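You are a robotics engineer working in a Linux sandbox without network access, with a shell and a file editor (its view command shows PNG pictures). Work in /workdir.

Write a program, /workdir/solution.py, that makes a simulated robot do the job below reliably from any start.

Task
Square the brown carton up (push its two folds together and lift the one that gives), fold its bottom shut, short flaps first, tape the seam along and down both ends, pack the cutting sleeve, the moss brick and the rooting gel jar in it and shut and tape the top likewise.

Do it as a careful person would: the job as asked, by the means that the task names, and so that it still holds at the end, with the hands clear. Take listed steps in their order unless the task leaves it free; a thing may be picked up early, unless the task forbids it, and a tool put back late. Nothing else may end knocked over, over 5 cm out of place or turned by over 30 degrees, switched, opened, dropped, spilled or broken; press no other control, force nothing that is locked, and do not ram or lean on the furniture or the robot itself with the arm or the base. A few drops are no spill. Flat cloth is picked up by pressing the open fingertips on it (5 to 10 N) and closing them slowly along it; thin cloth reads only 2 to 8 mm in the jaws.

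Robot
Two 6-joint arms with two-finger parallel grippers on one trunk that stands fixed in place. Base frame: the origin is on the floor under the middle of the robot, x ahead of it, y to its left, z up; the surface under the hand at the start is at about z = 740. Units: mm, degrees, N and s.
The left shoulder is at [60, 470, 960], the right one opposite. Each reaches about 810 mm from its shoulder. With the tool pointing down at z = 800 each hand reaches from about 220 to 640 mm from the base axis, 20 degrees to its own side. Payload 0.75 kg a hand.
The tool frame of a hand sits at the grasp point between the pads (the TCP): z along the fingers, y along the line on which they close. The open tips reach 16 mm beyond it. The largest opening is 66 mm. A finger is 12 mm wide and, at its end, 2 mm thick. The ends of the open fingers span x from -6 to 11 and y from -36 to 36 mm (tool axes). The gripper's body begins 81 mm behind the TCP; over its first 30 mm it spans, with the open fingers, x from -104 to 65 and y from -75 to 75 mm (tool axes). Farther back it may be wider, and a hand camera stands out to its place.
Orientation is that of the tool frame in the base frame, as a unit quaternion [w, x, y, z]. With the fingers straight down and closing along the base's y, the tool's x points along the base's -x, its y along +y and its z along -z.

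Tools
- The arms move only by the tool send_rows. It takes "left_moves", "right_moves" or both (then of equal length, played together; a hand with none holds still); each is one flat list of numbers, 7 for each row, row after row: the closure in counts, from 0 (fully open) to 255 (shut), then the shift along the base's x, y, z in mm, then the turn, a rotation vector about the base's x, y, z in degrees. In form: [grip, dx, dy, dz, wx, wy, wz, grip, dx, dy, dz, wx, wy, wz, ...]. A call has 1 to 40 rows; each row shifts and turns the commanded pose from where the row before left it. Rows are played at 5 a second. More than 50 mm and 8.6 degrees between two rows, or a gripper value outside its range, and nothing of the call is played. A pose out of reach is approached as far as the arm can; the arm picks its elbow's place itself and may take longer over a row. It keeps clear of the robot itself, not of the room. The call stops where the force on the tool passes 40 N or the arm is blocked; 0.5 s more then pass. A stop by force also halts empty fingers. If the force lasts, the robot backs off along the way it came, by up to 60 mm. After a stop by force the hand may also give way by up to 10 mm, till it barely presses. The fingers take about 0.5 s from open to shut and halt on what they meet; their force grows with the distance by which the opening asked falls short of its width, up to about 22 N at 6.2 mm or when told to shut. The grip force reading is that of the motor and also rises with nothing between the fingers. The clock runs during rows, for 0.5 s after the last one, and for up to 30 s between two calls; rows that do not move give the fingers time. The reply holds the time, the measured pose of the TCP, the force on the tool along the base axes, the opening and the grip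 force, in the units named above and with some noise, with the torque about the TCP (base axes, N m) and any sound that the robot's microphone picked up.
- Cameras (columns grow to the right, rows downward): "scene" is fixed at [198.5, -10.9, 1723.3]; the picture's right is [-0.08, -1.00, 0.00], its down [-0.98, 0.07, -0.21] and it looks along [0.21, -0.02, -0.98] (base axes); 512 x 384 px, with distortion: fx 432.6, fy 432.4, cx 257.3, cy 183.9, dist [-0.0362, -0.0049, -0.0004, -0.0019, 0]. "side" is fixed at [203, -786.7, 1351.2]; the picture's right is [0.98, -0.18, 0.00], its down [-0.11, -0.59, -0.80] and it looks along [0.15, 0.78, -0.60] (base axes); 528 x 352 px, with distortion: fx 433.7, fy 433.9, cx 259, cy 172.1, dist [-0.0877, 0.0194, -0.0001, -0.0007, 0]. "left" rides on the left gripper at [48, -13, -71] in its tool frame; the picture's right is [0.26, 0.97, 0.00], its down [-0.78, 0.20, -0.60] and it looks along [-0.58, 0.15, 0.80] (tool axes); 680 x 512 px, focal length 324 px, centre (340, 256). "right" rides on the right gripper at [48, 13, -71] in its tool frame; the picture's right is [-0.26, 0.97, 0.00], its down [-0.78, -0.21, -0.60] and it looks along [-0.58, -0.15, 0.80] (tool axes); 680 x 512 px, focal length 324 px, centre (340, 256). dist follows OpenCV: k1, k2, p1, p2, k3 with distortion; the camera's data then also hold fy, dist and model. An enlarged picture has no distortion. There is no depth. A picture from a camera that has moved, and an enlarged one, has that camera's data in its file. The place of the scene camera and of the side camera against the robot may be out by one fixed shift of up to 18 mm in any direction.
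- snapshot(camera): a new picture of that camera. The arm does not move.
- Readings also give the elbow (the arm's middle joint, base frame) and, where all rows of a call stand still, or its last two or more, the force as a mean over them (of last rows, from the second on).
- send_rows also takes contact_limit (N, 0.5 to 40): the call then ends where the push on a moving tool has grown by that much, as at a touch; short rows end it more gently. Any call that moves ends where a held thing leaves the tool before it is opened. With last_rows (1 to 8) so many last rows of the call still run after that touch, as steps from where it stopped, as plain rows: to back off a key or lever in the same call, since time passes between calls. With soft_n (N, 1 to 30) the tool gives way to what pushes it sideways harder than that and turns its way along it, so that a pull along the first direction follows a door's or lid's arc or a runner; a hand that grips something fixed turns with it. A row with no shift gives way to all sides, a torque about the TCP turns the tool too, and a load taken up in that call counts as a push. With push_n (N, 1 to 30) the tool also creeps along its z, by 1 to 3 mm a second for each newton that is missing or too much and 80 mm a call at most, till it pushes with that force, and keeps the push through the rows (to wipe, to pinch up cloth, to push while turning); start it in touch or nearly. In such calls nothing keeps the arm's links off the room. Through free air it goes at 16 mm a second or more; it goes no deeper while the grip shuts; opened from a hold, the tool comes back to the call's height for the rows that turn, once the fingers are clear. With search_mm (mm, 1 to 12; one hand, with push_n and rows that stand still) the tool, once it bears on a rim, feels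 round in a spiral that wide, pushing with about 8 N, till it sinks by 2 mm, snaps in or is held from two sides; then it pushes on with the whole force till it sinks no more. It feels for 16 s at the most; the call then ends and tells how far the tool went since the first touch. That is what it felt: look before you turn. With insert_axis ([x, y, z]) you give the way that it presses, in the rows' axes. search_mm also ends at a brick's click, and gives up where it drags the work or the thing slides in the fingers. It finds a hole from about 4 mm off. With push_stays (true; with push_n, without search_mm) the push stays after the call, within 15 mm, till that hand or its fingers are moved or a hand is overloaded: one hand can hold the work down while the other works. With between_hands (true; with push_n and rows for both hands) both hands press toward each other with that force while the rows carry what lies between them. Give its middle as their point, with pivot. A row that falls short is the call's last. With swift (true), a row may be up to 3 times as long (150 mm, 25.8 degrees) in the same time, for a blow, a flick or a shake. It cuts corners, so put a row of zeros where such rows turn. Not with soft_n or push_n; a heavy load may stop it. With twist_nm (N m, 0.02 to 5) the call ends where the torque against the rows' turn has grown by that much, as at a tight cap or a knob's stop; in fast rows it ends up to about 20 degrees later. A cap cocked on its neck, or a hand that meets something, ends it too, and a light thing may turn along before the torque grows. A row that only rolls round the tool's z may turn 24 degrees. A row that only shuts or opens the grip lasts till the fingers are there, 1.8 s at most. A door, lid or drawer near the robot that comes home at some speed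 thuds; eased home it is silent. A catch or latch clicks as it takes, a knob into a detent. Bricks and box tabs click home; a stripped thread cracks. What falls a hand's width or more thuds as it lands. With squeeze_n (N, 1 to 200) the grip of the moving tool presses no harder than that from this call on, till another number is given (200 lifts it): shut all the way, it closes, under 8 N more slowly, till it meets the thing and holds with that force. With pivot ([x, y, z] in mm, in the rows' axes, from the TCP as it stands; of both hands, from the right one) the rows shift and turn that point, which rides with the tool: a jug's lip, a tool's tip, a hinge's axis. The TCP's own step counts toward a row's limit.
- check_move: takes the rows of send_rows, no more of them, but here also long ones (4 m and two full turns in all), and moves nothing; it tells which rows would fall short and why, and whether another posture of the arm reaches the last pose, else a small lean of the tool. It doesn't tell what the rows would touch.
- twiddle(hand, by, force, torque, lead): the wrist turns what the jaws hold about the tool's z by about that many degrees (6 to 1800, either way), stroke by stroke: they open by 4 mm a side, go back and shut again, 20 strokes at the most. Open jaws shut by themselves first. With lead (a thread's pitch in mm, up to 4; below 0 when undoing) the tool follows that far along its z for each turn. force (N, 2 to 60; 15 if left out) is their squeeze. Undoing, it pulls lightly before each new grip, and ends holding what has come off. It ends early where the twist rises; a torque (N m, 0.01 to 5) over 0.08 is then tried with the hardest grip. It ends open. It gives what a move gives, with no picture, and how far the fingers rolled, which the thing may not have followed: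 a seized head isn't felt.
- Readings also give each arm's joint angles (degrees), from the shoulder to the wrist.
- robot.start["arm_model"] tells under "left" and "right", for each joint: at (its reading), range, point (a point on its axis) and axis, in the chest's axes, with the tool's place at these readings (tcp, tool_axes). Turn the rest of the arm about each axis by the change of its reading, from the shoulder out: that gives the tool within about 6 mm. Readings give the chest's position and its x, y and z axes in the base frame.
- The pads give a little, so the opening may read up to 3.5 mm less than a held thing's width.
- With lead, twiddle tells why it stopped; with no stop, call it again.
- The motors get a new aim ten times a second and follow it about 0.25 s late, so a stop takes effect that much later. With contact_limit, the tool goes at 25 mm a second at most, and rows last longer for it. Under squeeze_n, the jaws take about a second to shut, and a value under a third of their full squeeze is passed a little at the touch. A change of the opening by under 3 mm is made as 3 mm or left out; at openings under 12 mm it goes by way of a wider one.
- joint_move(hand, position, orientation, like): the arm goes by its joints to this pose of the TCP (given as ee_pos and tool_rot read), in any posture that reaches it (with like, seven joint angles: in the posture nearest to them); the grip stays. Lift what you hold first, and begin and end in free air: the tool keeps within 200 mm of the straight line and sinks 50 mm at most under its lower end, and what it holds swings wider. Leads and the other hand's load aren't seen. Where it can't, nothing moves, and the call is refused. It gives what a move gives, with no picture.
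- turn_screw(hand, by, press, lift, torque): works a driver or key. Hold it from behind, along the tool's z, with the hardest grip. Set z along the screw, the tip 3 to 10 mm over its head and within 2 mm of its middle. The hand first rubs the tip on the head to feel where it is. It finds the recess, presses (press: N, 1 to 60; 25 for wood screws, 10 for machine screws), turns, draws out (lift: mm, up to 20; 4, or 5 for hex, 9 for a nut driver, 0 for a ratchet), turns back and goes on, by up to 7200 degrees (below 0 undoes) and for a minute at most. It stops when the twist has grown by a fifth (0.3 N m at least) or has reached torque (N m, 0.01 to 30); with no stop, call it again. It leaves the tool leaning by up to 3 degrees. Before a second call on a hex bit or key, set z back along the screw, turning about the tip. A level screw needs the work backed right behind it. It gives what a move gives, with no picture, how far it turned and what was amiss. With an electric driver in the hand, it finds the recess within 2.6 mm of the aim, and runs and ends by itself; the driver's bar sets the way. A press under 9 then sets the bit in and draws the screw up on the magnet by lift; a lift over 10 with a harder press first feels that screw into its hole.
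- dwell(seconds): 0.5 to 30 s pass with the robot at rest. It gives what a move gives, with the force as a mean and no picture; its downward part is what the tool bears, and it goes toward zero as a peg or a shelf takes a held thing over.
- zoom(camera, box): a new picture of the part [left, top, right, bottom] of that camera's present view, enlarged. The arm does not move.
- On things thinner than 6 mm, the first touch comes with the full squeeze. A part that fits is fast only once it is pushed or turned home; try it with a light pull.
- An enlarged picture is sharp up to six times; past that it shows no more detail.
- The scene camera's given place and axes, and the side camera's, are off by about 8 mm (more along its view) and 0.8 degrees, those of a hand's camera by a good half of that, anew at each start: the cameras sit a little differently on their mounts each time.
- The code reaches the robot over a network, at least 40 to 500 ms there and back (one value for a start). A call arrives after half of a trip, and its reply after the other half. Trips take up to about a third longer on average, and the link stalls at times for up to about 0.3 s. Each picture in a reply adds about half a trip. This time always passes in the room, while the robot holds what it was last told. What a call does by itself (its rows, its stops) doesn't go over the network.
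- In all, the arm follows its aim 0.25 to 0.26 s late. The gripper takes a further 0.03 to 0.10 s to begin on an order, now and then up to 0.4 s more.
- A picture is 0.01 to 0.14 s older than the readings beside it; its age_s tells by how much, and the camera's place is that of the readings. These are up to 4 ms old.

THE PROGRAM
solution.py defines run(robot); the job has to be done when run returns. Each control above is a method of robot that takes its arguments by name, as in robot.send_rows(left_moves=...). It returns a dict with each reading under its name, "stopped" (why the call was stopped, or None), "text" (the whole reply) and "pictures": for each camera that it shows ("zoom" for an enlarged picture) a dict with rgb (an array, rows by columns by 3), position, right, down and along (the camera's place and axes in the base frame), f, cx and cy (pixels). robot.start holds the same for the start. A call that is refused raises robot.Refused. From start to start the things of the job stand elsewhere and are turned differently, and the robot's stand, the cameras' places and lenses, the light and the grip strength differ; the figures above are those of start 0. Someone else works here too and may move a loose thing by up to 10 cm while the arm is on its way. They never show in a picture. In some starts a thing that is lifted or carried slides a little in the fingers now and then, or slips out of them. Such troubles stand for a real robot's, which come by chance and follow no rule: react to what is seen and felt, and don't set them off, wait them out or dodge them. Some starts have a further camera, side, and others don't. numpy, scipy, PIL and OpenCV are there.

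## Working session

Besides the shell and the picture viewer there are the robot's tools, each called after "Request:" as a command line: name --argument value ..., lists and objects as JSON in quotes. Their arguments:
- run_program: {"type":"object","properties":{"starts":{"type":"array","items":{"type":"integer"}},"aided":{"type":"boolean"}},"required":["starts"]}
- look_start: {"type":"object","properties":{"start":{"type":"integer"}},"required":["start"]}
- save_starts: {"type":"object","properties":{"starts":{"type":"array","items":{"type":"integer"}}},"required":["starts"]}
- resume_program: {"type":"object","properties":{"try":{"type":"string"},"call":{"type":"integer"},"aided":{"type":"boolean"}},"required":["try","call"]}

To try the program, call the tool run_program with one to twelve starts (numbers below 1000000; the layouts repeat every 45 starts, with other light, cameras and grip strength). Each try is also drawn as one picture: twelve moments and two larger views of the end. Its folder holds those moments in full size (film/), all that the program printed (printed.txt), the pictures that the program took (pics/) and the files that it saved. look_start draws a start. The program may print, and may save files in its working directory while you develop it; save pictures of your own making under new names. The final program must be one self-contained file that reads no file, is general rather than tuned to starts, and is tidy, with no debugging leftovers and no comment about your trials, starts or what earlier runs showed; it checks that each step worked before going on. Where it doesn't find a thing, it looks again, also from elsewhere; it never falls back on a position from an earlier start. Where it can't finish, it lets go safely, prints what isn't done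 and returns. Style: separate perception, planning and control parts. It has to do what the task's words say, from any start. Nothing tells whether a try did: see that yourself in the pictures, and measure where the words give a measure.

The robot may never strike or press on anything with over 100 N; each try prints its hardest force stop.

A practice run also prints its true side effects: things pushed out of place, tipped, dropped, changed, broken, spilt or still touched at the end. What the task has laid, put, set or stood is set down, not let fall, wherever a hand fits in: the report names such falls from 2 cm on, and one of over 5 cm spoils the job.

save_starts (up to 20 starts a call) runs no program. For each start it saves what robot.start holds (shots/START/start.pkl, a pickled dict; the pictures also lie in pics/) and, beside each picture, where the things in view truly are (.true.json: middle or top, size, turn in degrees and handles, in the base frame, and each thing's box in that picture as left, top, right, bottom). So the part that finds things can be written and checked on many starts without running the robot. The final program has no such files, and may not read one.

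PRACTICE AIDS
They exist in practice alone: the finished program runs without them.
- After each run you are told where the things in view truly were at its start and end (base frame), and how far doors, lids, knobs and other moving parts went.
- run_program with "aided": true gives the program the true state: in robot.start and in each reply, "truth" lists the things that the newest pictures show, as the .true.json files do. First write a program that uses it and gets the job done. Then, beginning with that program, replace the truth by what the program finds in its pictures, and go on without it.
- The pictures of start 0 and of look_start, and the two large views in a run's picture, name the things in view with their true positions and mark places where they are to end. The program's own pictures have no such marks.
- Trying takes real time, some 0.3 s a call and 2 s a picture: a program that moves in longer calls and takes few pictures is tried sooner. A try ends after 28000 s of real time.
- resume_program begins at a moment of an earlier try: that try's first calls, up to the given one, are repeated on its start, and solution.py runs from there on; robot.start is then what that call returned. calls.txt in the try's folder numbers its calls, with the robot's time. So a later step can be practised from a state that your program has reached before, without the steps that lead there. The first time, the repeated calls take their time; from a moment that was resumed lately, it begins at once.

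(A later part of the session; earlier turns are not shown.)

```bash
cd /workdir && cat prog/70_job.py
```

```text
# ======================================================================================
# The job
# ======================================================================================

class Scene:
    """What is known about the things on the table, and the looks that keep it up to date."""

    def __init__(self, rig):
        self.rig = rig
        self.carton = self.gun = self.bounds = self.site = None
        self.goods = {}
        self.random = np.random.default_rng(1)

    @property
    def taping_site(self):
        return plan_taping_site(self.site, self.bounds[2])

    def note(self, thing):
        """Take a thing to be where it was last seen or put."""
        if isinstance(thing, Good):
            self.goods[thing.name], name = thing, thing.name
        else:
            name = type(thing).__name__.lower()
            setattr(self, name, thing)
        self.rig.room.things[name] = thing.boxes()
        return thing

    def calibrate(self):
        """Find the flat carton, and both arms' errors against it."""
        rig, views = self.rig, []
        rig.rest()
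        for hand in HANDS:
            views.append(rig.look(hand, vec(420, SIDE[hand] * 60 - 120, TABLE), SIDE[hand] * 110, 75, 480))
            rig.rest(hand)
        carton = search_carton(views, Carton.flat(420, -150, -90), 200, (-40, -20, 0, 20, 40))
        for hand, arm in rig.arms.items():
            for q in plan_calibration(arm, rig.gauge(hand), carton.centre, rig.q(hand), self.random):
                rig.travel(hand, q)
                views.append(rig.view(hand))
            rig.rest(hand)
        for view in views:
            view.white = rig.white(view.arm.hand)
        carton, shares = calibrate(views, carton)
        carton, share = locate_carton(self.carton_views(carton), [carton])
        if min(share + 0.1, *(np.median(shares[[view.arm is arm for view in views]]) for arm in rig.arms.values())) < 0.6:
            raise Setback("the pictures of the flat carton do not agree")
        self.note(carton)

    def sweep(self, turn=0):
        """Views of all the table's left part."""
        looks = ((360, 60, 100, 65), (520, 60, 140, 65), (520, 220, 180, 70), (360, 220, 60, 75), (440, 130, 190, 55), (400, 380, 180, 80))
        return [self.rig.look("left", vec(x, y, TABLE), azimuth + turn, elevation, 430) for x, y, azimuth, elevation in looks]

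    def survey(self):
        """Find the goods, the borders of the free table top, and the gun."""
        self.rig.rest("right")
        views = []
        for turn in (0, 25, -25):
            views += self.sweep(turn)
            goods = [find_good(name, size, views, vec(440, 130, TABLE), 240) for name, size in Good.SIZES.items()]
            bounds = find_bounds(views)
            if min(score for _, score in goods) > 0.4 and min(score for score, _ in bounds[1:]) > 0.25:
                break
        else:
            raise Setback("the goods are not all to be seen")
        self.bounds = [bound for _, bound in bounds]
        for good, _ in goods:
            self.note(good)
        self.rig.rest()
        self.seek_gun()
        self.rig.room.furnish(*self.bounds)
        self.site = plan_site(self.bounds[0])

    def gun_view(self, *viewpoint):
        view = self.rig.look("right", *viewpoint) if viewpoint else self.rig.view("right")
        view.hide(self.carton.boxes().corners())
        return view

    def seek_gun(self):
        """Search the table's right part for the gun, and look again at what is found."""
        views = []
        for x, y, *sides in ((430, -570, (180, 80), (120, 65)), (430, -300, (200, 70), (-90, 65)),
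                             (450, -700, (150, 65), (90, 70)), (520, -60, (-110, 65), (-140, 70))):
            views += [self.gun_view(vec(x, y, TABLE), *side, 460) for side in sides]
            gun, score = find_gun(views)
            if score > 0.3:
                views += [self.gun_view(gun.at(Gun.MIDDLE), *side, 400) for side in ((180, 60), (-100, 55), (-30, 85))]
                gun, score = find_gun(views, gun)
                if score > 0.45:
                    return self.note(gun)
        raise Setback("the tape gun is not to be seen")

    def confirm(self, good):
        """The good as the left hand sees it from where it is, if it lies about as expected."""
        seen, score = find_good(good.name, good.size, [self.rig.view("left")], good.place, 60)
        turn = 0 if good.round else wrap(seen.yaw - good.yaw, 180)
        if score > 0.3 and norm(seen.place - good.place) < 8 and abs(turn) < 8:
            return self.note(seen._replace(yaw=good.yaw + turn))
        return None

    def seek_good(self, name):
        """Search the table for a good, from where it was last seen outward; it may have tipped over."""
        good, (length, width, height) = self.goods[name], Good.SIZES[name]
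        views = [self.rig.look("left", good.top, azimuth, 70, 400) for azimuth in (100, 170)]
        for middle, turn in ((good.place, None), *((vec(440, 130, TABLE), turn) for turn in (0, 25, -25))):
            views += [] if turn is None else self.sweep(turn)
            upright, tipped = (find_good(name, size, views, middle, 260, self.carton.boxes())
                               for size in ((length, width, height), (length, height, width)))
            found, score = tipped if tipped[1] > 1.2 * upright[1] else upright
            if score > 0.4:
                return self.note(found)
        raise Setback(f"the {name} is not to be seen")

    def carton_views(self, carton, azimuth=125, elevation=55, distance=420):
        return [self.rig.look(hand, carton.centre, SIDE[hand] * azimuth, elevation, distance) for hand in HANDS]

    def observe(self, *guesses):
        """Look at the carton from both sides; the guesses are how it may have changed, the likeliest first."""
        guesses = [*guesses, self.carton]
        carton = self.note(guesses[0])
        for viewpoint in ((125, 55, 420), (110, 62, 480), (140, 50, 400)):
            carton, share = locate_carton(self.carton_views(carton, *viewpoint), guesses)
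            if share > 0.48:
                return self.note(carton)
        raise GiveUp("the carton is not to be seen as it should be")

    def bare_half(self, hand):
        """Whether tape is missing on the seam's half at this hand's side."""
        carton, side = self.carton.facing(90), SIDE[hand]
        target = carton.at(side * 85, 0, 35)
        return all(bare_length(self.rig.look(hand, target, side * azimuth, elevation, 300), carton, side) > 3
                   for azimuth, elevation in ((105, 40), (125, 32)))

    def on_table(self, name):
        return name in self.rig.room.things

    def shows_packed(self, name):
        return not self.on_table(name) and lies_in(
            name, [self.rig.look("left", self.carton.centre, azimuth, 78, 350) for azimuth in (100, 200)], self.carton)

    def held_gun(self, guess):
        """The gun's pose in the right hand, as the left one sees it from holding the flaps down."""
        view = self.rig.view("left", alone=True)
        view.hide_solid(block((-118, -85, -130), (120, 85, Carton.RIM + 4)).placed(self.carton.centre, self.carton.facing(90).R))
        held, score = find_held_gun(view, self.rig.pose("right"), guess)
        if score < 0.5 or norm(held.p - HANGING.p) > 35:
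            raise Setback("the tape gun is not to be seen in the hand")
        return held


class Job:
    """The steps of the job. Each is repeated until it is seen to have worked."""

    def __init__(self, robot):
        self.rig = Rig(robot)
        self.scene = Scene(self.rig)
        self.hopes, self.confirmed = [], False
        self.borne = self.gun_home = None
        self.gun_astray = False

    @property
    def carton(self):
        return self.scene.carton

    def attempt(self, what, act, done, tries=4):
        for number in range(tries + 1):
            try:
                if done():
                    return
                if number < tries:
                    act()
            except Setback as setback:
                print(f"Trying to {what}: {setback}.")
                self.recover()
        raise GiveUp(f"could not {what}")

    def let_go(self):
        """Put down what the hands bear, and draw them clear."""
        rig = self.rig
        for hand in HANDS:
            if hand in rig.laden and rig.opening(hand) < 15:
                rig.laden.remove(hand)
        if "left" in rig.laden:
            self.set_down(*self.borne)
        rig.back_off("left")
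        if "right" in rig.laden:
            self.return_gun()
        rig.back_off("right")

    def recover(self):
        """Get clear of whatever went wrong, and look at the carton anew."""
        for _ in range(3):
            try:
                self.let_go()
                if self.carton:
                    before = self.carton
                    self.confirmed = norm(self.observe().place - before.place) < 8
                return
            except Setback as setback:
                print(f"Getting clear: {setback}.")
        raise GiveUp("the hands do not come clear")

    def observe(self):
        hopes, self.hopes = self.hopes, []
        return self.scene.observe(*hopes)

    def approach(self, ways, *hopes):
        """Go to a plan's first waypoints, and make sure that the carton is still there; `hopes` is what may become of it."""
        self.rig.approach(ways)
        if not self.confirmed and has_moved([self.rig.view(hand) for hand in ways], self.carton):
            raise Setback("the carton is not where it was")
        self.hopes, self.confirmed = hopes, False

    def perform(self, ways, *hopes, **options):
        self.approach(ways, *hopes)
        self.rig.move({hand: way[1:] for hand, way in ways.items()}, **options)

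    # ---- finding things

    def get_ready(self):
        self.attempt("find the carton", self.scene.calibrate, lambda: self.carton)
        self.attempt("find the goods and the tape gun", self.scene.survey, lambda: self.scene.site is not None, 2)
        self.gun_home = self.scene.gun

    # ---- the goods

    def pick(self, name, grips, onward):
        """Grip a good with the left hand, after a last look at it; gives the grip and the good."""
        rig, scene = self.rig, self.scene
        for number in range(4):
            if number or not scene.on_table(name):
                scene.seek_good(name)
            good = scene.goods[name]
            clearance = rig.gauge("left", grip_for(good.size[1] + 18), ignore=[name], alone=True)
            grip, good = plan_pick(rig.arms["left"], clearance, good, grips, onward)
            rig.approach({"left": [grip.hover(good)]})
            good = scene.confirm(good)
            if good:
                for lift in (grip.depth + 12, 0):
                    rig.go("left", grip.on(good, lift), step=15)
                    rig.settle("left")
                rig.set_grip("left", SHUT, hold=6, squeeze_n=8)
                if abs(rig.opening("left") - good.size[1] + 1) < 5:
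                    del rig.room.things[name]
                    rig.laden.add("left")
                    self.borne = grip, good
                    return self.borne
                rig.back_off("left")
        raise Setback(f"the {name} cannot be gripped")

    def release(self, good, room):
        self.rig.laden.discard("left")
        self.rig.set_grip("left", grip_for(good.size[1] + room), squeeze_n=200)

    def set_down(self, grip, spot):
        """Take the good in the left hand over a spot on the table, no lower than it is, and leave it there."""
        rig = self.rig
        here = rig.goal("left")
        height = max(45, here.p[2] - grip.on(spot).p[2])
        if height > 60 or self.carton.boxes().distance(here.p) < 60:
            height = 200
        rig.go("left", Way(here.p * (1, 1, 0) + up(grip.on(spot, height).p[2])), grip.on(spot, height)._replace(grip=SHUT),
               grip.on(spot, 10)._replace(grip=SHUT))
        rig.settle("left")
        rig.shift("left", -up(11), step=5)
        self.release(spot, 18)
        self.scene.note(spot)
        rig.go("left", grip.on(spot, 40), grip.hover(spot))

    def put_aside(self, name):
        scene = self.scene
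        grips = [Grip(tilt, 20, offset, lean) for offset, lean in ((0, 0), (-20, 0), (-20, 10), (-30, 18)) for tilt in (15, 25, 35)]
        others = [good for good in scene.goods.values() if good.name != name and scene.on_table(good.name)]
        spot = plan_parking(scene.goods[name], others, scene.site, scene.bounds)
        grip, good = self.pick(name, grips, lambda grip, good: swing(grip, good, laid_at(spot, good), 45) + [grip.on(laid_at(spot, good))])
        spot = laid_at(spot, good)
        self.rig.go("left", *swing(grip, good, spot, 45))
        self.set_down(grip, spot)
        if not scene.confirm(spot):
            scene.seek_good(name)

    def clear_away(self, name):
        scene = self.scene
        self.attempt(f"put the {name} aside", lambda: self.put_aside(name), lambda: not in_the_way(scene.goods[name], scene.site))

    def make_room(self):
        """Put the goods aside that lie where the carton is to be worked on."""
        for name in Good.SIZES:
            self.clear_away(name)

    def stow(self, name):
        """Set a good into the carton, on which the right hand keeps an eye."""
        rig, scene, stowage = self.rig, self.scene, STOWAGE[name]
        if not scene.on_table(name):
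            scene.seek_good(name)
        self.clear_away(name)
        self.bring(90, scene.site + PACKING_OFFSET)
        carton = self.carton.facing(90)
        rig.look("right", carton.centre, -110, 50, 480)
        _, good = self.pick(name, [stowage.grip], lambda _, good: sum(stowage.ways(good, carton), []))
        over, down = stowage.ways(good, carton)
        rig.go("left", *over, step=20)
        rig.settle("left")
        if not self.confirmed and has_moved([rig.view("right")], carton):
            raise Setback("the carton is not where it was")
        rig.go("left", *down, step=8, turn=4)
        self.release(good, 7)
        rig.go("left", *(way._replace(grip=None) for way in [*down[-2:0:-1], over[-1]]), step=15)
        self.confirmed = False
        self.observe()

    def pack(self):
        for name in STOWAGE:
            self.attempt(f"pack the {name}", lambda: self.stow(name), lambda: self.scene.shows_packed(name))

    # ---- squaring the carton up

    def slide_flat(self, goal):
        self.rig.rest("left")
        self.perform(*plan_slide(self.rig.arms, self.carton, goal), step=12)
        self.observe()

    def open_up(self, raised):
        goal = Carton.flat(425, self.scene.site[1] - 97, -92)
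        self.attempt("slide the flat carton within reach", lambda: self.slide_flat(goal),
                     lambda: norm(self.carton.place - goal.place) < 25 and abs(self.carton.yaw - goal.yaw) < 8, 7)
        rig, plan = self.rig, Erection(self.carton, raised)
        self.approach(plan.ways(), self.carton.changed(shear=82), self.carton.changed(shear=40))
        rig.move({"left": [plan.left(10, 15)], "right": [plan.near_fold(12, 12)]})
        rig.settle(*HANDS)
        rig.go("left", plan.left(7, -5), plan.left(3, -5), plan.left(3, -10), step=5)
        height = 0
        for _ in range(5):
            rig.go("right", plan.near_fold(18, height), plan.near_fold(5, height), step=4)
            error = plan.tip(rig.pose("right"))[2] - plan.crease[2]
            if abs(error) < 0.6:
                break
            height -= error
        rig.go("right", plan.near_fold(-12, height), step=3)
        rig.go("right", plan.near_fold(-14, 30), plan.pushing(15, 22), step=5, hold=2)
        for push in (24, 30):
            rig.go("right", plan.pushing(30, push), step=5, hold=2)
            if plan.closed_in(rig.lag("left"), rig.pose("right")) > 8:
                break
        else:
            rig.go("right", plan.pushing(15, 18), plan.near_fold(-8, 2), plan.near_fold(15, 2), step=5)
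            raise Setback("the carton does not give")
        for angle, less, tilt in ((40, 2, 25), (55, 4, 30), (70, 6, 38), (80, 6, 38), (90, 6, 38)):
            rig.move({"left": [plan.left(3, -8, tilt)], "right": [plan.pushing(angle, push - less)]}, step=8)
        rig.go("left", plan.left(8, 20, 38), plan.left(70, 110, 38))
        rig.rest("left")
        rig.go("right", *(plan.bearing(angle, -12) for angle in (92, 100, 110, 120, 130, 136)), step=8, turn=3, hold=50)
        rig.go("right", *(plan.bearing(angle, 0) for angle in (125, 110, 95, 80)), plan.bearing(78, 70), step=10)
        self.observe()

    def stand_up(self):
        rig = self.rig
        for y in range(-30, -140, -10):
            goal = Carton.standing(self.scene.site[0], y, -90)
            reach, carry, leave = plan_stand_up(self.carton, goal)
            if reachable(rig.arms, {"right": reach + carry + leave}):
                break
        else:
            return self.turn(-90, vec(425, -110, TABLE))
        rig.rest("left")
        self.perform({"right": reach}, goal, step=15)
        rig.settle("right")
        rig.set_grip("right", SHUT, squeeze_n=200)
        rig.go("right", *carry[:-1], step=20)
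        rig.settle("right")
        rig.go("right", carry[-1], step=6)
        rig.set_grip("right", OPEN)
        rig.go("right", *leave)
        self.observe()

    def square(self):
        raised = itertools.cycle((0.6, 1.8, -0.6))
        self.attempt("push the carton open", lambda: self.open_up(next(raised)), lambda: self.carton.shear > 60, 6)
        self.attempt("stand the carton up", self.stand_up, lambda: not self.carton.lying, 5)

    # ---- moving the carton

    def turn(self, yaw, place):
        self.perform(*plan_turn(self.carton, place, yaw), step=8, turn=3)
        self.observe()

    def bring(self, yaw, place=None, about=False):
        """Stroke by stroke, bring the standing carton to `place` and line it up with `yaw`, if told with its other end first."""
        place = self.scene.site if place is None else place
        self.scene.note(self.carton.facing(yaw - 180 * about))
        self.attempt("turn the carton", lambda: self.turn(yaw, place),
                     lambda: abs(self.carton.yaw - yaw) < 6 and norm((self.carton.place - place)[:2]) < 18, 10)

    def roll(self):
        """A quarter turn on the way from standing with the shut end up to standing on it."""
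        x, y, _ = self.scene.site
        near, far, upright = Carton.on_its_side(x, y, -90), Carton.on_its_side(x, y, 90), Carton.upright(x, y, 90)
        if not self.carton.lying:
            self.bring(90)
            self.perform(plan_roll(self.carton, near, -90), near, upright, far, step=8, turn=4)
        else:
            turn = 90 * np.sign(wrap(self.carton.yaw))
            ways = plan_roll(self.carton, upright, turn)
            if not reachable(self.rig.arms, ways):
                return self.turn(self.carton.yaw + wrap(turn - self.carton.yaw), self.scene.site + (self.carton.place - self.carton.centre))
            self.perform(ways, upright, step=8, turn=4)
        self.observe()

    def turn_over(self):
        self.attempt("turn the carton over", self.roll, lambda: not self.carton.lying and self.carton.lower.min() > 45, 7)

    # ---- the flaps

    def fold_short_flaps(self, wanted, lean):
        """Long flaps that lean in by more than `lean` are bent out of the way first."""
        self.bring(90)
        if self.carton.upper[::2].max() > lean:
            self.perform(plan_spread(self.carton), self.carton.changed(upper=self.carton.upper - (6, 0, 6, 0)), step=6)
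            self.observe()
        again = self.carton.upper[1::2].min() > 45
        inward, outward = plan_short_flaps(self.carton, wanted)
        self.perform(inward, self.carton.changed(shear=90, upper=(0, 90, 0, 90)), step=8, squeeze_n=200)
        self.rig.wait(8 if again else 3)
        self.rig.move(outward, step=12)
        self.observe()

    def fold_flaps(self, wanted):
        if self.carton.upper[::2].max() < 30:
            leans, enough = itertools.count(2, -1.5), itertools.chain([wanted] * 3, itertools.repeat(Carton.NEARLY_DOWN))
            self.attempt("fold the short flaps", lambda: self.fold_short_flaps(wanted, next(leans)),
                         lambda: self.carton.upper[1::2].min() > next(enough))
        self.bring(0)
        inward, outward = plan_long_flaps(self.carton)
        self.perform(inward, self.carton.changed(upper=np.maximum(self.carton.upper, 52)), step=5, turn=3)
        self.rig.wait(25)
        self.rig.move(outward, step=10)
        self.observe()

    def shut(self):
        """Fold the short flaps down and crease the long ones; these are held shut for the taping."""
        wanted = itertools.count(Carton.DOWN, 3)
        self.attempt("fold the long flaps", lambda: self.fold_flaps(next(wanted)), lambda: self.carton.upper[::2].min() > Carton.CREASED)

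    # ---- the tape

    def lift_gun(self, plan):
        """Take the gun up by its handle, after a last look at it; `plan(gun)` gives the way."""
        rig, scene = self.rig, self.scene
        for _ in range(3):
            way = plan(scene.gun)
            rig.approach({"right": [way[0]._replace(grip=OPEN), *way[1:]]})
            seen, score = fit_gun([scene.gun_view()], [scene.gun])
            if score > 0.4 and norm(seen.at(Gun.HANDLE) - scene.gun.at(Gun.HANDLE), axis=1).max() < 15:
                break
            scene.seek_gun()
        else:
            raise Setback("the tape gun does not stay where it is seen")
        if not self.gun_astray and norm(seen.p - self.gun_home.p) > 30:
            self.gun_home = seen
        way = plan(scene.note(seen))
        for point in way[1:3]:
            rig.go("right", point, step=15)
            rig.settle("right")
        rig.set_grip("right", SHUT, hold=6, squeeze_n=8)
        if not 18 < rig.opening("right") < (34 if self.gun_astray else 26):
            raise Setback("the tape gun's handle is not between the fingers")
        rig.laden.add("right")
        self.gun_astray = True
        rig.go("right", *way[3:-1], step=15)
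        rig.set_grip("right", SHUT, squeeze_n=200)
        rig.go("right", way[-1], step=15)

    def lay_gun(self, way, at_home=True):
        """Undo a lift."""
        rig = self.rig
        rig.go("right", way[-1].shifted(up(30)), step=20, turn=4)
        rig.go("right", *way[:1:-1], step=12)
        rig.laden.remove("right")
        rig.set_grip("right", OPEN)
        if at_home:
            self.scene.note(self.gun_home)
            self.gun_astray = False
        rig.go("right", way[1], way[0])

    def return_gun(self):
        rig = self.rig
        if self.carton.boxes().distance(HANGING.carried(*rig.pose("right")).at(Gun.ROLLER)) < 150:
            clear = Taping(self.carton, HANGING).roller(-250, 60, 22)
            rig.shift("right", vec(0, -25, 25), step=10)
            rig.go("right", clear, turn=4)
        self.lay_gun(plan_gun_lift(self.gun_home))

    def rescue_gun(self):
        """Put a gun that has left the fingers back where it lay."""
        rig, scene = self.rig, self.scene

        def plan(gun):
            return plan_gun_rescue(rig.arms["right"], rig.gauge("right", OPEN, ["gun", "table"], alone=True), gun, self.gun_home)

        def act():
            rig.rest("left")
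            if plan(scene.seek_gun()).room < -3:
                self.bring(90, plan_giving_way(scene.gun, scene.site, scene.bounds))
            self.lift_gun(lambda gun: plan(gun).lift)
            rescue = plan(scene.gun)
            rig.go("right", *rescue.carry, step=20, turn=5)
            self.lay_gun(rescue.lay, rescue.at_home)
            self.observe()

        self.attempt("put the tape gun back", act, lambda: not self.gun_astray, 5)

    def tape_half(self, firmer):
        """While the left hand holds the flaps shut, lay tape from the seam's middle to its right end and down."""
        rig, held = self.rig, HANGING
        press, release = plan_hold_down(self.carton)
        rig.rest("left")
        self.lift_gun(plan_gun_lift)
        self.perform({"left": press}, self.carton.changed(upper=np.maximum(self.carton.upper, 90)), step=6)
        for stage in range(3):
            rig.go("right", Taping(self.carton, held).arrive()[stage], step=20, turn=4)
            rig.settle("right")
            held = self.scene.held_gun(held)
        plan = Taping(self.carton, held, firmer)
        rig.go("right", *plan.along(), *plan.down(), *plan.tear(), step=4, turn=2)
        rig.go("left", *release, step=12)
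        rig.go("right", *plan.leave(), step=20, turn=4)
        self.return_gun()
        self.observe()

    def tape_right_half(self):
        firmer = itertools.cycle((0, 2, 3))

        def act():
            self.rescue_gun()
            self.bring(90, self.scene.taping_site)
            self.tape_half(next(firmer))

        self.attempt("tape the seam", act, lambda: self.carton.upper[::2].min() > 80 and not self.scene.bare_half("right"), 6)
        self.rescue_gun()

    def tape(self):
        self.bring(90, self.scene.taping_site)
        self.tape_right_half()
        self.bring(270, self.scene.taping_site, about=True)
        self.tape_right_half()

    STEPS = (("get_ready", "find the things"), ("make_room", "make room for the carton"), ("square", "square the carton up"),
             ("shut", "fold the bottom shut"), ("tape", "tape the bottom"), ("turn_over", "turn the carton over"),
             ("pack", "pack the goods"), ("shut", "fold the top shut"), ("tape", "tape the top"))


def run(robot):
    job, left = Job(robot), list(Job.STEPS)
    try:
        while left:
            getattr(job, left[0][0])()
            del left[0]
        job.rig.rest()
    except (GiveUp, Setback, robot.Refused) as reason:
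        print(f"Stopping: {reason}. Not done: {', '.join(what for _, what in left) or 'nothing'}.")
        for last in (job.let_go, job.rig.rest):
            with contextlib.suppress(Setback, robot.Refused):
                last()
```

```bash
cd /workdir && cat prog/60_rig.py prog/50_motion.py
```

```text
# ======================================================================================
# Control
# ======================================================================================

class Drive:
    """Turns wanted joint angles into rows, allowing for the soft joints' sag and friction."""

    SAG = vec(0, 1.6, 0.6, 1.7, 1.0, 0)
    FRICTION = vec(0.14, 0.38, 0.34, 0.16, 0.21, 0.19)

    def __init__(self, arm, q):
        self.arm, self.goal, self.grip = arm, q, OPEN
        self.drift = np.zeros(6)
        self.told = arm.nominal(q - self.SAG * arm.levers(q))

    def step(self, q):
        """The shift and turn to command so that the arm comes to rest at `q`."""
        self.drift = np.clip(self.drift + (q - self.goal) / 0.15, -1, 1)
        levers = self.arm.levers(q)
        friction = self.FRICTION + vec(0, 0.71 * abs(levers[1]), 0, 0, 0, 0)
        p, R = self.arm.nominal(q - self.SAG * levers + friction * self.drift)
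        row = np.r_[p - self.told[0], rotation_vector(R @ self.told[1].T)]
        self.goal, self.told = q, (p, R)
        return row

    def halt(self, q, grip, passed=()):
        """Note what a stop has left the arm told: the pose at `q`, or the nearest one on the rows `passed`."""
        here = self.arm.nominal(q)
        line = [(p + (p1 - p) * t, rotation(rotation_vector(R1 @ R.T) * t) @ R)
                for (p, R), (p1, R1) in zip(passed, passed[1:]) for t in np.linspace(0, 1, 11)]
        self.goal, self.grip = q, grip
        self.told = min(line, key=lambda on: norm(on[0] - here[0]) + norm(rotation_vector(on[1] @ here[1].T)), default=here)

    def lag(self, q):
        """The shift and turn by which the tool, at readings `q`, is off its goal."""
        (p, R), (goal_p, goal_R) = self.arm.nominal(q), self.arm.nominal(self.goal)
        return p - goal_p, rotation_vector(R @ goal_R.T)

    def allow_for(self, q):
        """Take the present lag for an error of the command, to be made up by the next step."""
        shift, turn = self.lag(q)
        self.told = self.told[0] + shift, rotation(turn) @ self.told[1]
        self.drift = np.clip(self.drift + (self.goal - q) / 0.15, -1, 1)


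class Rig:
    """Both arms with their grippers and cameras. All poses are true ones."""

    def __init__(self, robot):
        self.robot, self.reply = robot, robot.start
        self.arms = {hand: Arm(hand, robot.start) for hand in HANDS}
        self.drives = {hand: Drive(arm, self.q(hand)) for hand, arm in self.arms.items()}
        self.whites = {hand: [] for hand in HANDS}
        self.room = Room()
        self.heard, self.laden = [], set()

    def q(self, hand):
        return self.arms[hand].reading(self.reply)

    def opening(self, hand):
        return self.reply[hand + "_gripper_width"]

    def pose(self, hand):
        return self.arms[hand].pose(self.q(hand))

    def goal(self, hand):
        return Way(*self.arms[hand].pose(self.drives[hand].goal), self.drives[hand].grip)

    def lag(self, hand):
        """How far the tool stands off where it was sent; it grows with the push against it."""
        return self.pose(hand)[0] - self.goal(hand).p

    def balls(self, hand):
        centres, radii = self.arms[hand].balls(self.q(hand)[None], self.opening(hand))
        return centres[0], radii

    def gauge(self, hand, grip=None, ignore=(), alone=False):
        opening = self.opening(hand) if grip is None else opening_of(grip)
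        return self.room.gauge(self.arms[hand], opening, None if alone else self.balls(OTHER[hand]), ignore)

    def play(self, tracks, hold=0, retries=4, **options):
        """Send rows of joint angles and grip; raises Stopped if the robot ends them early."""
        rows, numbers = {hand: [] for hand in tracks}, []
        trail = {hand: [self.drives[hand].told] for hand in tracks}
        for number, points in enumerate(zip(*tracks.values())):
            steps = [self.drives[hand].step(point[:6]) for hand, point in zip(tracks, points)]
            parts = int(max(max(norm(step[:3]) / 48, norm(step[3:]) / 8.4) for step in steps)) + 1
            numbers += [number] * parts
            for hand, point, step in zip(tracks, points, steps):
                self.drives[hand].grip = float(np.clip(point[6], OPEN, SHUT))
                rows[hand] += [[self.drives[hand].grip, *(step / parts).tolist()]] * parts
                trail[hand] += [self.drives[hand].told] * parts
        numbers += numbers[-1:] * hold
        for hand in tracks:
            rows[hand] += [[self.drives[hand].grip] + [0.0] * 6] * hold
        for first in range(0, len(numbers), 40):
            moves = {hand + "_moves": sum(rows[hand][first:first + 40], []) for hand in tracks}
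            self.reply = self.robot.send_rows(**moves, **options)
            self.heard += re.findall(r"rip|snap|thud", " ".join(re.findall(r"heard.*", self.reply["text"])))
            reason = self.reply["stopped"]
            if reason:
                named = re.search(r"row (\d+)", reason)
                last = int(np.clip(first + (int(named.group(1)) if named else 40), 1, len(numbers))) - 1
                for hand in tracks:
                    passed = trail[hand][max(0, last - 6):last + 2] if "row's line" in reason else []
                    self.drives[hand].halt(self.q(hand), rows[hand][last][0], passed)
                if "left the tool" not in reason:
                    raise Stopped(reason)
                if self.laden & set(tracks) or not retries:
                    self.laden -= set(tracks)
                    raise Stopped(reason)
                rest = {hand: track[min(numbers[last] + 1, len(track) - 1):] for hand, track in tracks.items()}
                return self.play(rest, min(hold, max(0, len(numbers) - last - 2)), retries - 1, **options)

    def move(self, ways, step=25.0, turn=6.0, **options):
        """Move the hands named in `ways` together, in straight lines through their waypoints."""
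        self.play(joint_tracks(self.arms, {hand: self.goal(hand) for hand in ways}, ways, step, turn), **options)

    def go(self, hand, *way, **options):
        self.move({hand: way}, **options)

    def shift(self, hand, by, **options):
        self.go(hand, self.goal(hand).shifted(by), **options)

    def set_grip(self, hand, grip, hold=3, **options):
        self.play({hand: [np.r_[self.drives[hand].goal, grip]]}, hold, **options)

    def wait(self, seconds):
        self.reply = self.robot.dwell(seconds=seconds)

    def settle(self, *hands):
        """Make up for what the hands, in free air, have fallen short."""
        for _ in range(3):
            lags = {hand: self.drives[hand].lag(self.q(hand)) for hand in hands}
            off = [hand for hand, (shift, turn) in lags.items() if norm(shift) > 1.2 or norm(turn) > 0.7]
            if not off:
                return
            for hand in off:
                self.drives[hand].allow_for(self.q(hand))
            self.play({hand: [np.r_[self.drives[hand].goal, self.drives[hand].grip]] for hand in off})
        for hand in hands:
            if norm(self.lag(hand)) > 8:
                self.stay(hand)
                raise Setback(f"the {hand} hand does not get to where it is sent")

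    def stay(self, hand):
        """Tell an arm to be where it is, whatever it has made of the rows before."""
        with contextlib.suppress(self.robot.Refused):
            self.reply = self.robot.joint_move(hand=hand, position=list(self.reply[hand + "_ee_pos"]),
                                               orientation=list(self.reply[hand + "_tool_rot"]),
                                               like=list(self.reply[hand + "_joint angles"]))
        self.drives[hand].halt(self.q(hand), self.drives[hand].grip)

    def travel(self, hand, goal, grip=None, ignore=()):
        """Take one hand to a posture or a waypoint by a way that touches nothing."""
        arm, drive = self.arms[hand], self.drives[hand]
        if isinstance(goal, Way):
            goal, grip = arm.joints(goal.p, goal.R), goal.grip
        grip = drive.grip if grip is None else grip
        path = plan_travel(arm, drive.goal, goal, self.gauge(hand, min(grip, drive.grip), ignore))
        track = [np.vstack([joint_line(a, b, 40), b][:1 + (stride(a, b) > 15)]) for a, b in zip(path, path[1:])]
        self.play({hand: [np.r_[q, grip] for q in np.vstack(track)]})
        shift, turn = drive.lag(self.q(hand))
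        if norm(shift) > 15 or norm(turn) > 4:
            self.settle(hand)

    def approach(self, ways):
        """Bring the hands to their first waypoints, having made sure that they can follow the others."""
        if not reachable(self.arms, ways):
            raise Unreachable("the arms cannot follow the plan")
        for hand, way in ways.items():
            self.travel(hand, way[0])
        self.settle(*ways)

    def rest(self, *hands):
        for hand in hands or HANDS:
            if stride(self.drives[hand].goal, rest_posture(self.arms[hand])) > 40 or self.drives[hand].grip != OPEN:
                self.travel(hand, rest_posture(self.arms[hand]), OPEN)

    def back_off(self, hand):
        """Open a hand and draw it out of whatever it is in."""
        p, R, _ = self.goal(hand)
        self.set_grip(hand, min(self.drives[hand].grip, grip_for(self.opening(hand) + 12)), squeeze_n=200)
        for way in (-R[:, 2] * 90, up(40) - R[:, 2] * 40, up(60), -R[:, 2] * 30):
            if reachable(self.arms, {hand: [Way(p, R), Way(p + way)]}):
                return self.shift(hand, way, step=10)

    def view(self, hand, alone=False):
        picture = self.robot.snapshot(camera=hand)["pictures"][hand]
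        view = View(picture, self.arms[hand], self.q(hand), self.opening(hand), () if alone else self.balls(OTHER[hand]))
        if np.isfinite(view.white).all() and "unknown" in self.room.things:
            self.whites[hand].append(view.white)
        view.white = self.white(hand)
        view.mark_floor(self.room.edges)
        return view

    def white(self, hand):
        return np.median(self.whites[hand] or [np.log([190.0] * 3)], axis=0)

    def look(self, hand, target, azimuth, elevation, distance):
        """A view of `target` from about the given side."""
        clearance = self.gauge(hand, OPEN)
        self.travel(hand, plan_look(self.arms[hand], clearance, target, azimuth, elevation, distance), OPEN)
        return self.view(hand)


# ======================================================================================
# Planning: free space, ways through it, and places to look from
# ======================================================================================

class Way(namedtuple("Way", "p R grip", defaults=(None, None, None))):
    """A waypoint of a tool; what is left out stays as it was."""

    def after(self, last):
        return Way(*(old if new is None else new for new, old in zip(self, last)))

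    def shifted(self, by):
        return self._replace(p=self.p + by)


def fingertip(point, R, grip=SHUT, finger=0):
    """The waypoint that puts the tips' middle, or the tip on the side `finger`, at `point`."""
    return Way(point - R @ vec(0, finger * opening_of(grip) / 2, TIP), R, grip)


def aim(azimuth, tilt):
    """The tool leaning to point toward `azimuth`, with its body's bulky side that way and its jaws across."""
    return Rz(azimuth) @ Ry(-tilt) @ DOWN


def inward(hand, yaw, tilt):
    """The tool leaning to point toward the other hand, its jaws in the plane of the lean."""
    return Rz(yaw) @ Rx(-tilt * SIDE[hand]) @ DOWN


def opening_of(grip):
    return JAW * (1 - grip / SHUT)


def grip_for(opening):
    return float(np.clip(SHUT * (1 - opening / JAW), OPEN, SHUT))


def joint_tracks(arms, starts, ways, step, turn):
    """Straight lines through each hand's waypoints, in step, as rows of joint angles and grip."""
    last, tracks = dict(starts), {hand: [] for hand in ways}
    for i in range(max(map(len, ways.values()))):
        ends = {hand: way[min(i, len(way) - 1)].after(last[hand]) for hand, way in ways.items()}
        turns = {hand: rotation_vector(end.R @ last[hand].R.T) for hand, end in ends.items()}
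        count = int(max(max(norm(end.p - last[hand].p) / step, norm(turns[hand]) / turn)
                        for hand, end in ends.items()) - 1e-6) + 1
        for hand, end in ends.items():
            p, R, grip = last[hand]
            for share in np.arange(1, count + 1) / count:
                q = arms[hand].joints(p + (end.p - p) * share, rotation(turns[hand] * share) @ R)
                tracks[hand].append(np.r_[q, grip + (end.grip - grip) * share])
        last.update(ends)
    tracks = {hand: np.array(track) for hand, track in tracks.items()}
    for hand, track in tracks.items():
        if np.abs(np.diff(track[:, :6], axis=0)).max(initial=0) > 45:
            raise Unreachable(f"the {hand} wrist would have to swing round")
    return tracks


def reachable(arms, ways):
    """Whether the arms can follow these waypoints."""
    try:
        joint_tracks(arms, {hand: way[0].after(Way(grip=OPEN)) for hand, way in ways.items()}, ways, 40, 15)
    except Unreachable:
        return False
    return True


class Room:
    """What the arms keep clear of."""

    def __init__(self):
        self.edges = [Bound(vec(200, 0, TABLE), 180)]
        self.things = {
            "table": block((-500, -1500, 0), (1500, 1500, TABLE)),
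            "trunk": block((-500, -700, 0), (200, 700, 830)) + block((-500, -60, 0), (-120, 60, 1800)),
            "back": block((585, -1500, 0), (1500, 1500, 1010)) + block((640, -1500, 0), (1500, 1500, 1800)),
            "unknown": block((0, -1500, 0), (1500, 1500, TABLE + 70)),
        }

    def furnish(self, near, left, foot):
        """Replace the cautious guesses by the table's edges and the leaflet, which leans back from its foot."""
        self.edges = [near, left]
        del self.things["unknown"]
        leaflet = block((0, -225, 0), (200, 225, 340)).placed(foot.middle, Rz(foot.facing) @ Ry(30))
        self.things["back"] = leaflet + block((660, -1500, 1050), (1500, 1500, 1800))
        self.things["clutter"] = block((foot.middle[0] + 40, -1500, 0), (1500, 1500, 830))

    def gauge(self, arm, opening, other_arm=None, ignore=()):
        """A function that gives the clearance of each of the arm's parts, in each of some postures."""
        boxes = sum((boxes for name, boxes in self.things.items() if name not in ignore), Boxes())

        def clearance(q):
            centres, radii = arm.balls(np.atleast_2d(q)[:, :6], opening)
            gap = boxes.distance(centres)
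            if other_arm is not None:
                apart = norm(centres[:, :, None] - other_arm[0], axis=3) - other_arm[1]
                gap = np.minimum(gap, apart.min(2) - 15)
            return gap - radii

        return clearance


LEVER = vec(9, 9, 7, 3.5, 3.5, 2)


def stride(a, b):
    """Roughly how far, in mm, the hand's parts move between two postures."""
    return norm((b - a) * LEVER, axis=-1)


def strain(q):
    """By how many degrees in all the joints are beyond the range in which the arm follows well."""
    return np.abs(q - np.clip(q, Arm.EASY_LOW, Arm.EASY_HIGH)).sum()


def joint_line(a, b, step):
    return np.linspace(a, b, int(stride(a, b) / step) + 2)[1:]


def plan_escape(arm, q, clearance, margin):
    """Postures that lead from `q` the shortest way to where the arm has room."""
    path, probes = [q], np.vstack([np.diag(4 / LEVER), np.diag(-4 / LEVER)])

    def crowding(postures):
        return (np.maximum(margin - clearance(postures), 0) ** 2).sum(1)

    while len(path) < 10 and crowding(path[-1])[0] > 30:
        ahead, behind = crowding(path[-1] + probes).reshape(2, 6)
        step = np.clip(path[-1] + 12 * unit(behind - ahead) / LEVER, arm.LOW, arm.HIGH)
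        if crowding(step)[0] > 0.97 * crowding(path[-1])[0]:
            break
        path.append(step)
    return path


def plan_travel(arm, start, goal, clearance, margin=30.0):
    """Postures from `start` to `goal` between which the joints can move straight."""
    out, back = (plan_escape(arm, q, clearance, margin + 8) for q in (start, goal))
    return out[:-1] + plan_crossing(arm, out[-1], back[-1], clearance, margin) + back[-2::-1]


def plan_crossing(arm, start, goal, clearance, margin):
    """A way between two postures on which no part of the arm comes nearer to anything than at its ends, or than `margin`."""
    ends = [(q, clearance(q)[0] - 3) for q in (start, goal)]

    def free(a, b):
        line = joint_line(a, b, 20)
        needed = np.minimum(*(gaps + 0.08 * stride(q, line)[:, None] for q, gaps in ends))
        return (clearance(line) >= np.minimum(needed, margin)).all()

    if free(start, goal):
        return [start, goal]
    random = np.random.default_rng(0)
    trees = [[[start]], [[goal]]]
    low, high = np.min([start, goal, arm.EASY_LOW], axis=0), np.max([start, goal, arm.EASY_HIGH], axis=0)
    for attempt in range(600):
        tree, other = trees[attempt % 2], trees[1 - attempt % 2]
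        aim = start + (goal - start) * random.random() + random.normal(size=6) * vec(20, 20, 20, 30, 25, 30)
        branch = min(tree, key=lambda path: stride(path[-1], aim))
        reach = min(1.0, random.uniform(60, 350) / stride(branch[-1], aim))
        node = np.clip(branch[-1] + (aim - branch[-1]) * reach, low, high)
        if not free(branch[-1], node):
            continue
        tree.append(branch + [node])
        link = min(other, key=lambda path: stride(path[-1], node))
        if free(node, link[-1]):
            path = tree[-1] + link[::-1]
            return shortened(path[::-1] if attempt % 2 else path, free)
    raise Unreachable(f"no free way for the {arm.hand} arm")


def shortened(path, free):
    short, i = [path[0]], 0
    while i < len(path) - 1:
        i = next(j for j in range(len(path) - 1, i, -1) if j == i + 1 or free(path[i], path[j]))
        short.append(path[i])
    return short


def rest_posture(arm):
    return arm.joints(vec(330, SIDE[arm.hand] * 430, 1090), DOWN)


def posture_looking(arm, target, offset, roll, spot=(0.0, -0.4)):
    """The posture with the camera at `target + offset` that shows the target at a picture spot."""
    eye, axes = arm.mount()
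    sight = unit(-offset)
    R = frame(sight, [-1, 0, 0]) @ Rz(roll) @ frame(axes @ vec(*spot, 1), [1, 0, 0]).T
    return arm.joints(target + offset - R @ eye, R)


def plan_look(arm, clearance, target, azimuth, elevation, distance):
    """A roomy posture from which the camera sees `target` from about the given side."""
    rest, options = rest_posture(arm), []
    for da, de, scale, roll in itertools.product((0, -20, 20), (0, -10, 10), (1, 0.85, 1.15), range(-120, 121, 30)):
        try:
            q = posture_looking(arm, target, heading(azimuth + da, elevation + de) * distance * scale, roll)
        except Unreachable:
            continue
        options.append((abs(da) + 2 * abs(de) + 120 * abs(scale - 1) + 0.15 * np.abs(q - rest)[3:].sum() + strain(q), q))
    for _, q in sorted(options, key=lambda option: option[0]):
        if clearance(q).min() > 35:
            return q
    raise Unreachable(f"the {arm.hand} camera finds no place to look from")


def plan_calibration(arm, clearance, target, start, random, count=14):
    """Postures that look at `target` and differ in every joint, in a short order of visit."""
    options = []
    for _ in range(4000):
        offset = heading(random.uniform(0, 360), random.uniform(35, 88)) * random.uniform(270, 430)
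        try:
            q = posture_looking(arm, target, offset, random.uniform(-130, 130), random.uniform((-0.3, -0.5), (0.3, -0.2)))
        except Unreachable:
            continue
        if not strain(q) and clearance(q).min() > 55:
            options.append(q)
        if len(options) >= 150:
            break
    chosen, scale = [start], np.std(options, axis=0)
    for _ in range(count):
        chosen.append(max(options, key=lambda q: norm((q - chosen) / scale, axis=1).min()))
    for i in range(1, count):
        chosen[i:] = sorted(chosen[i:], key=lambda q: stride(q, chosen[i - 1]))
    return chosen[1:]
```

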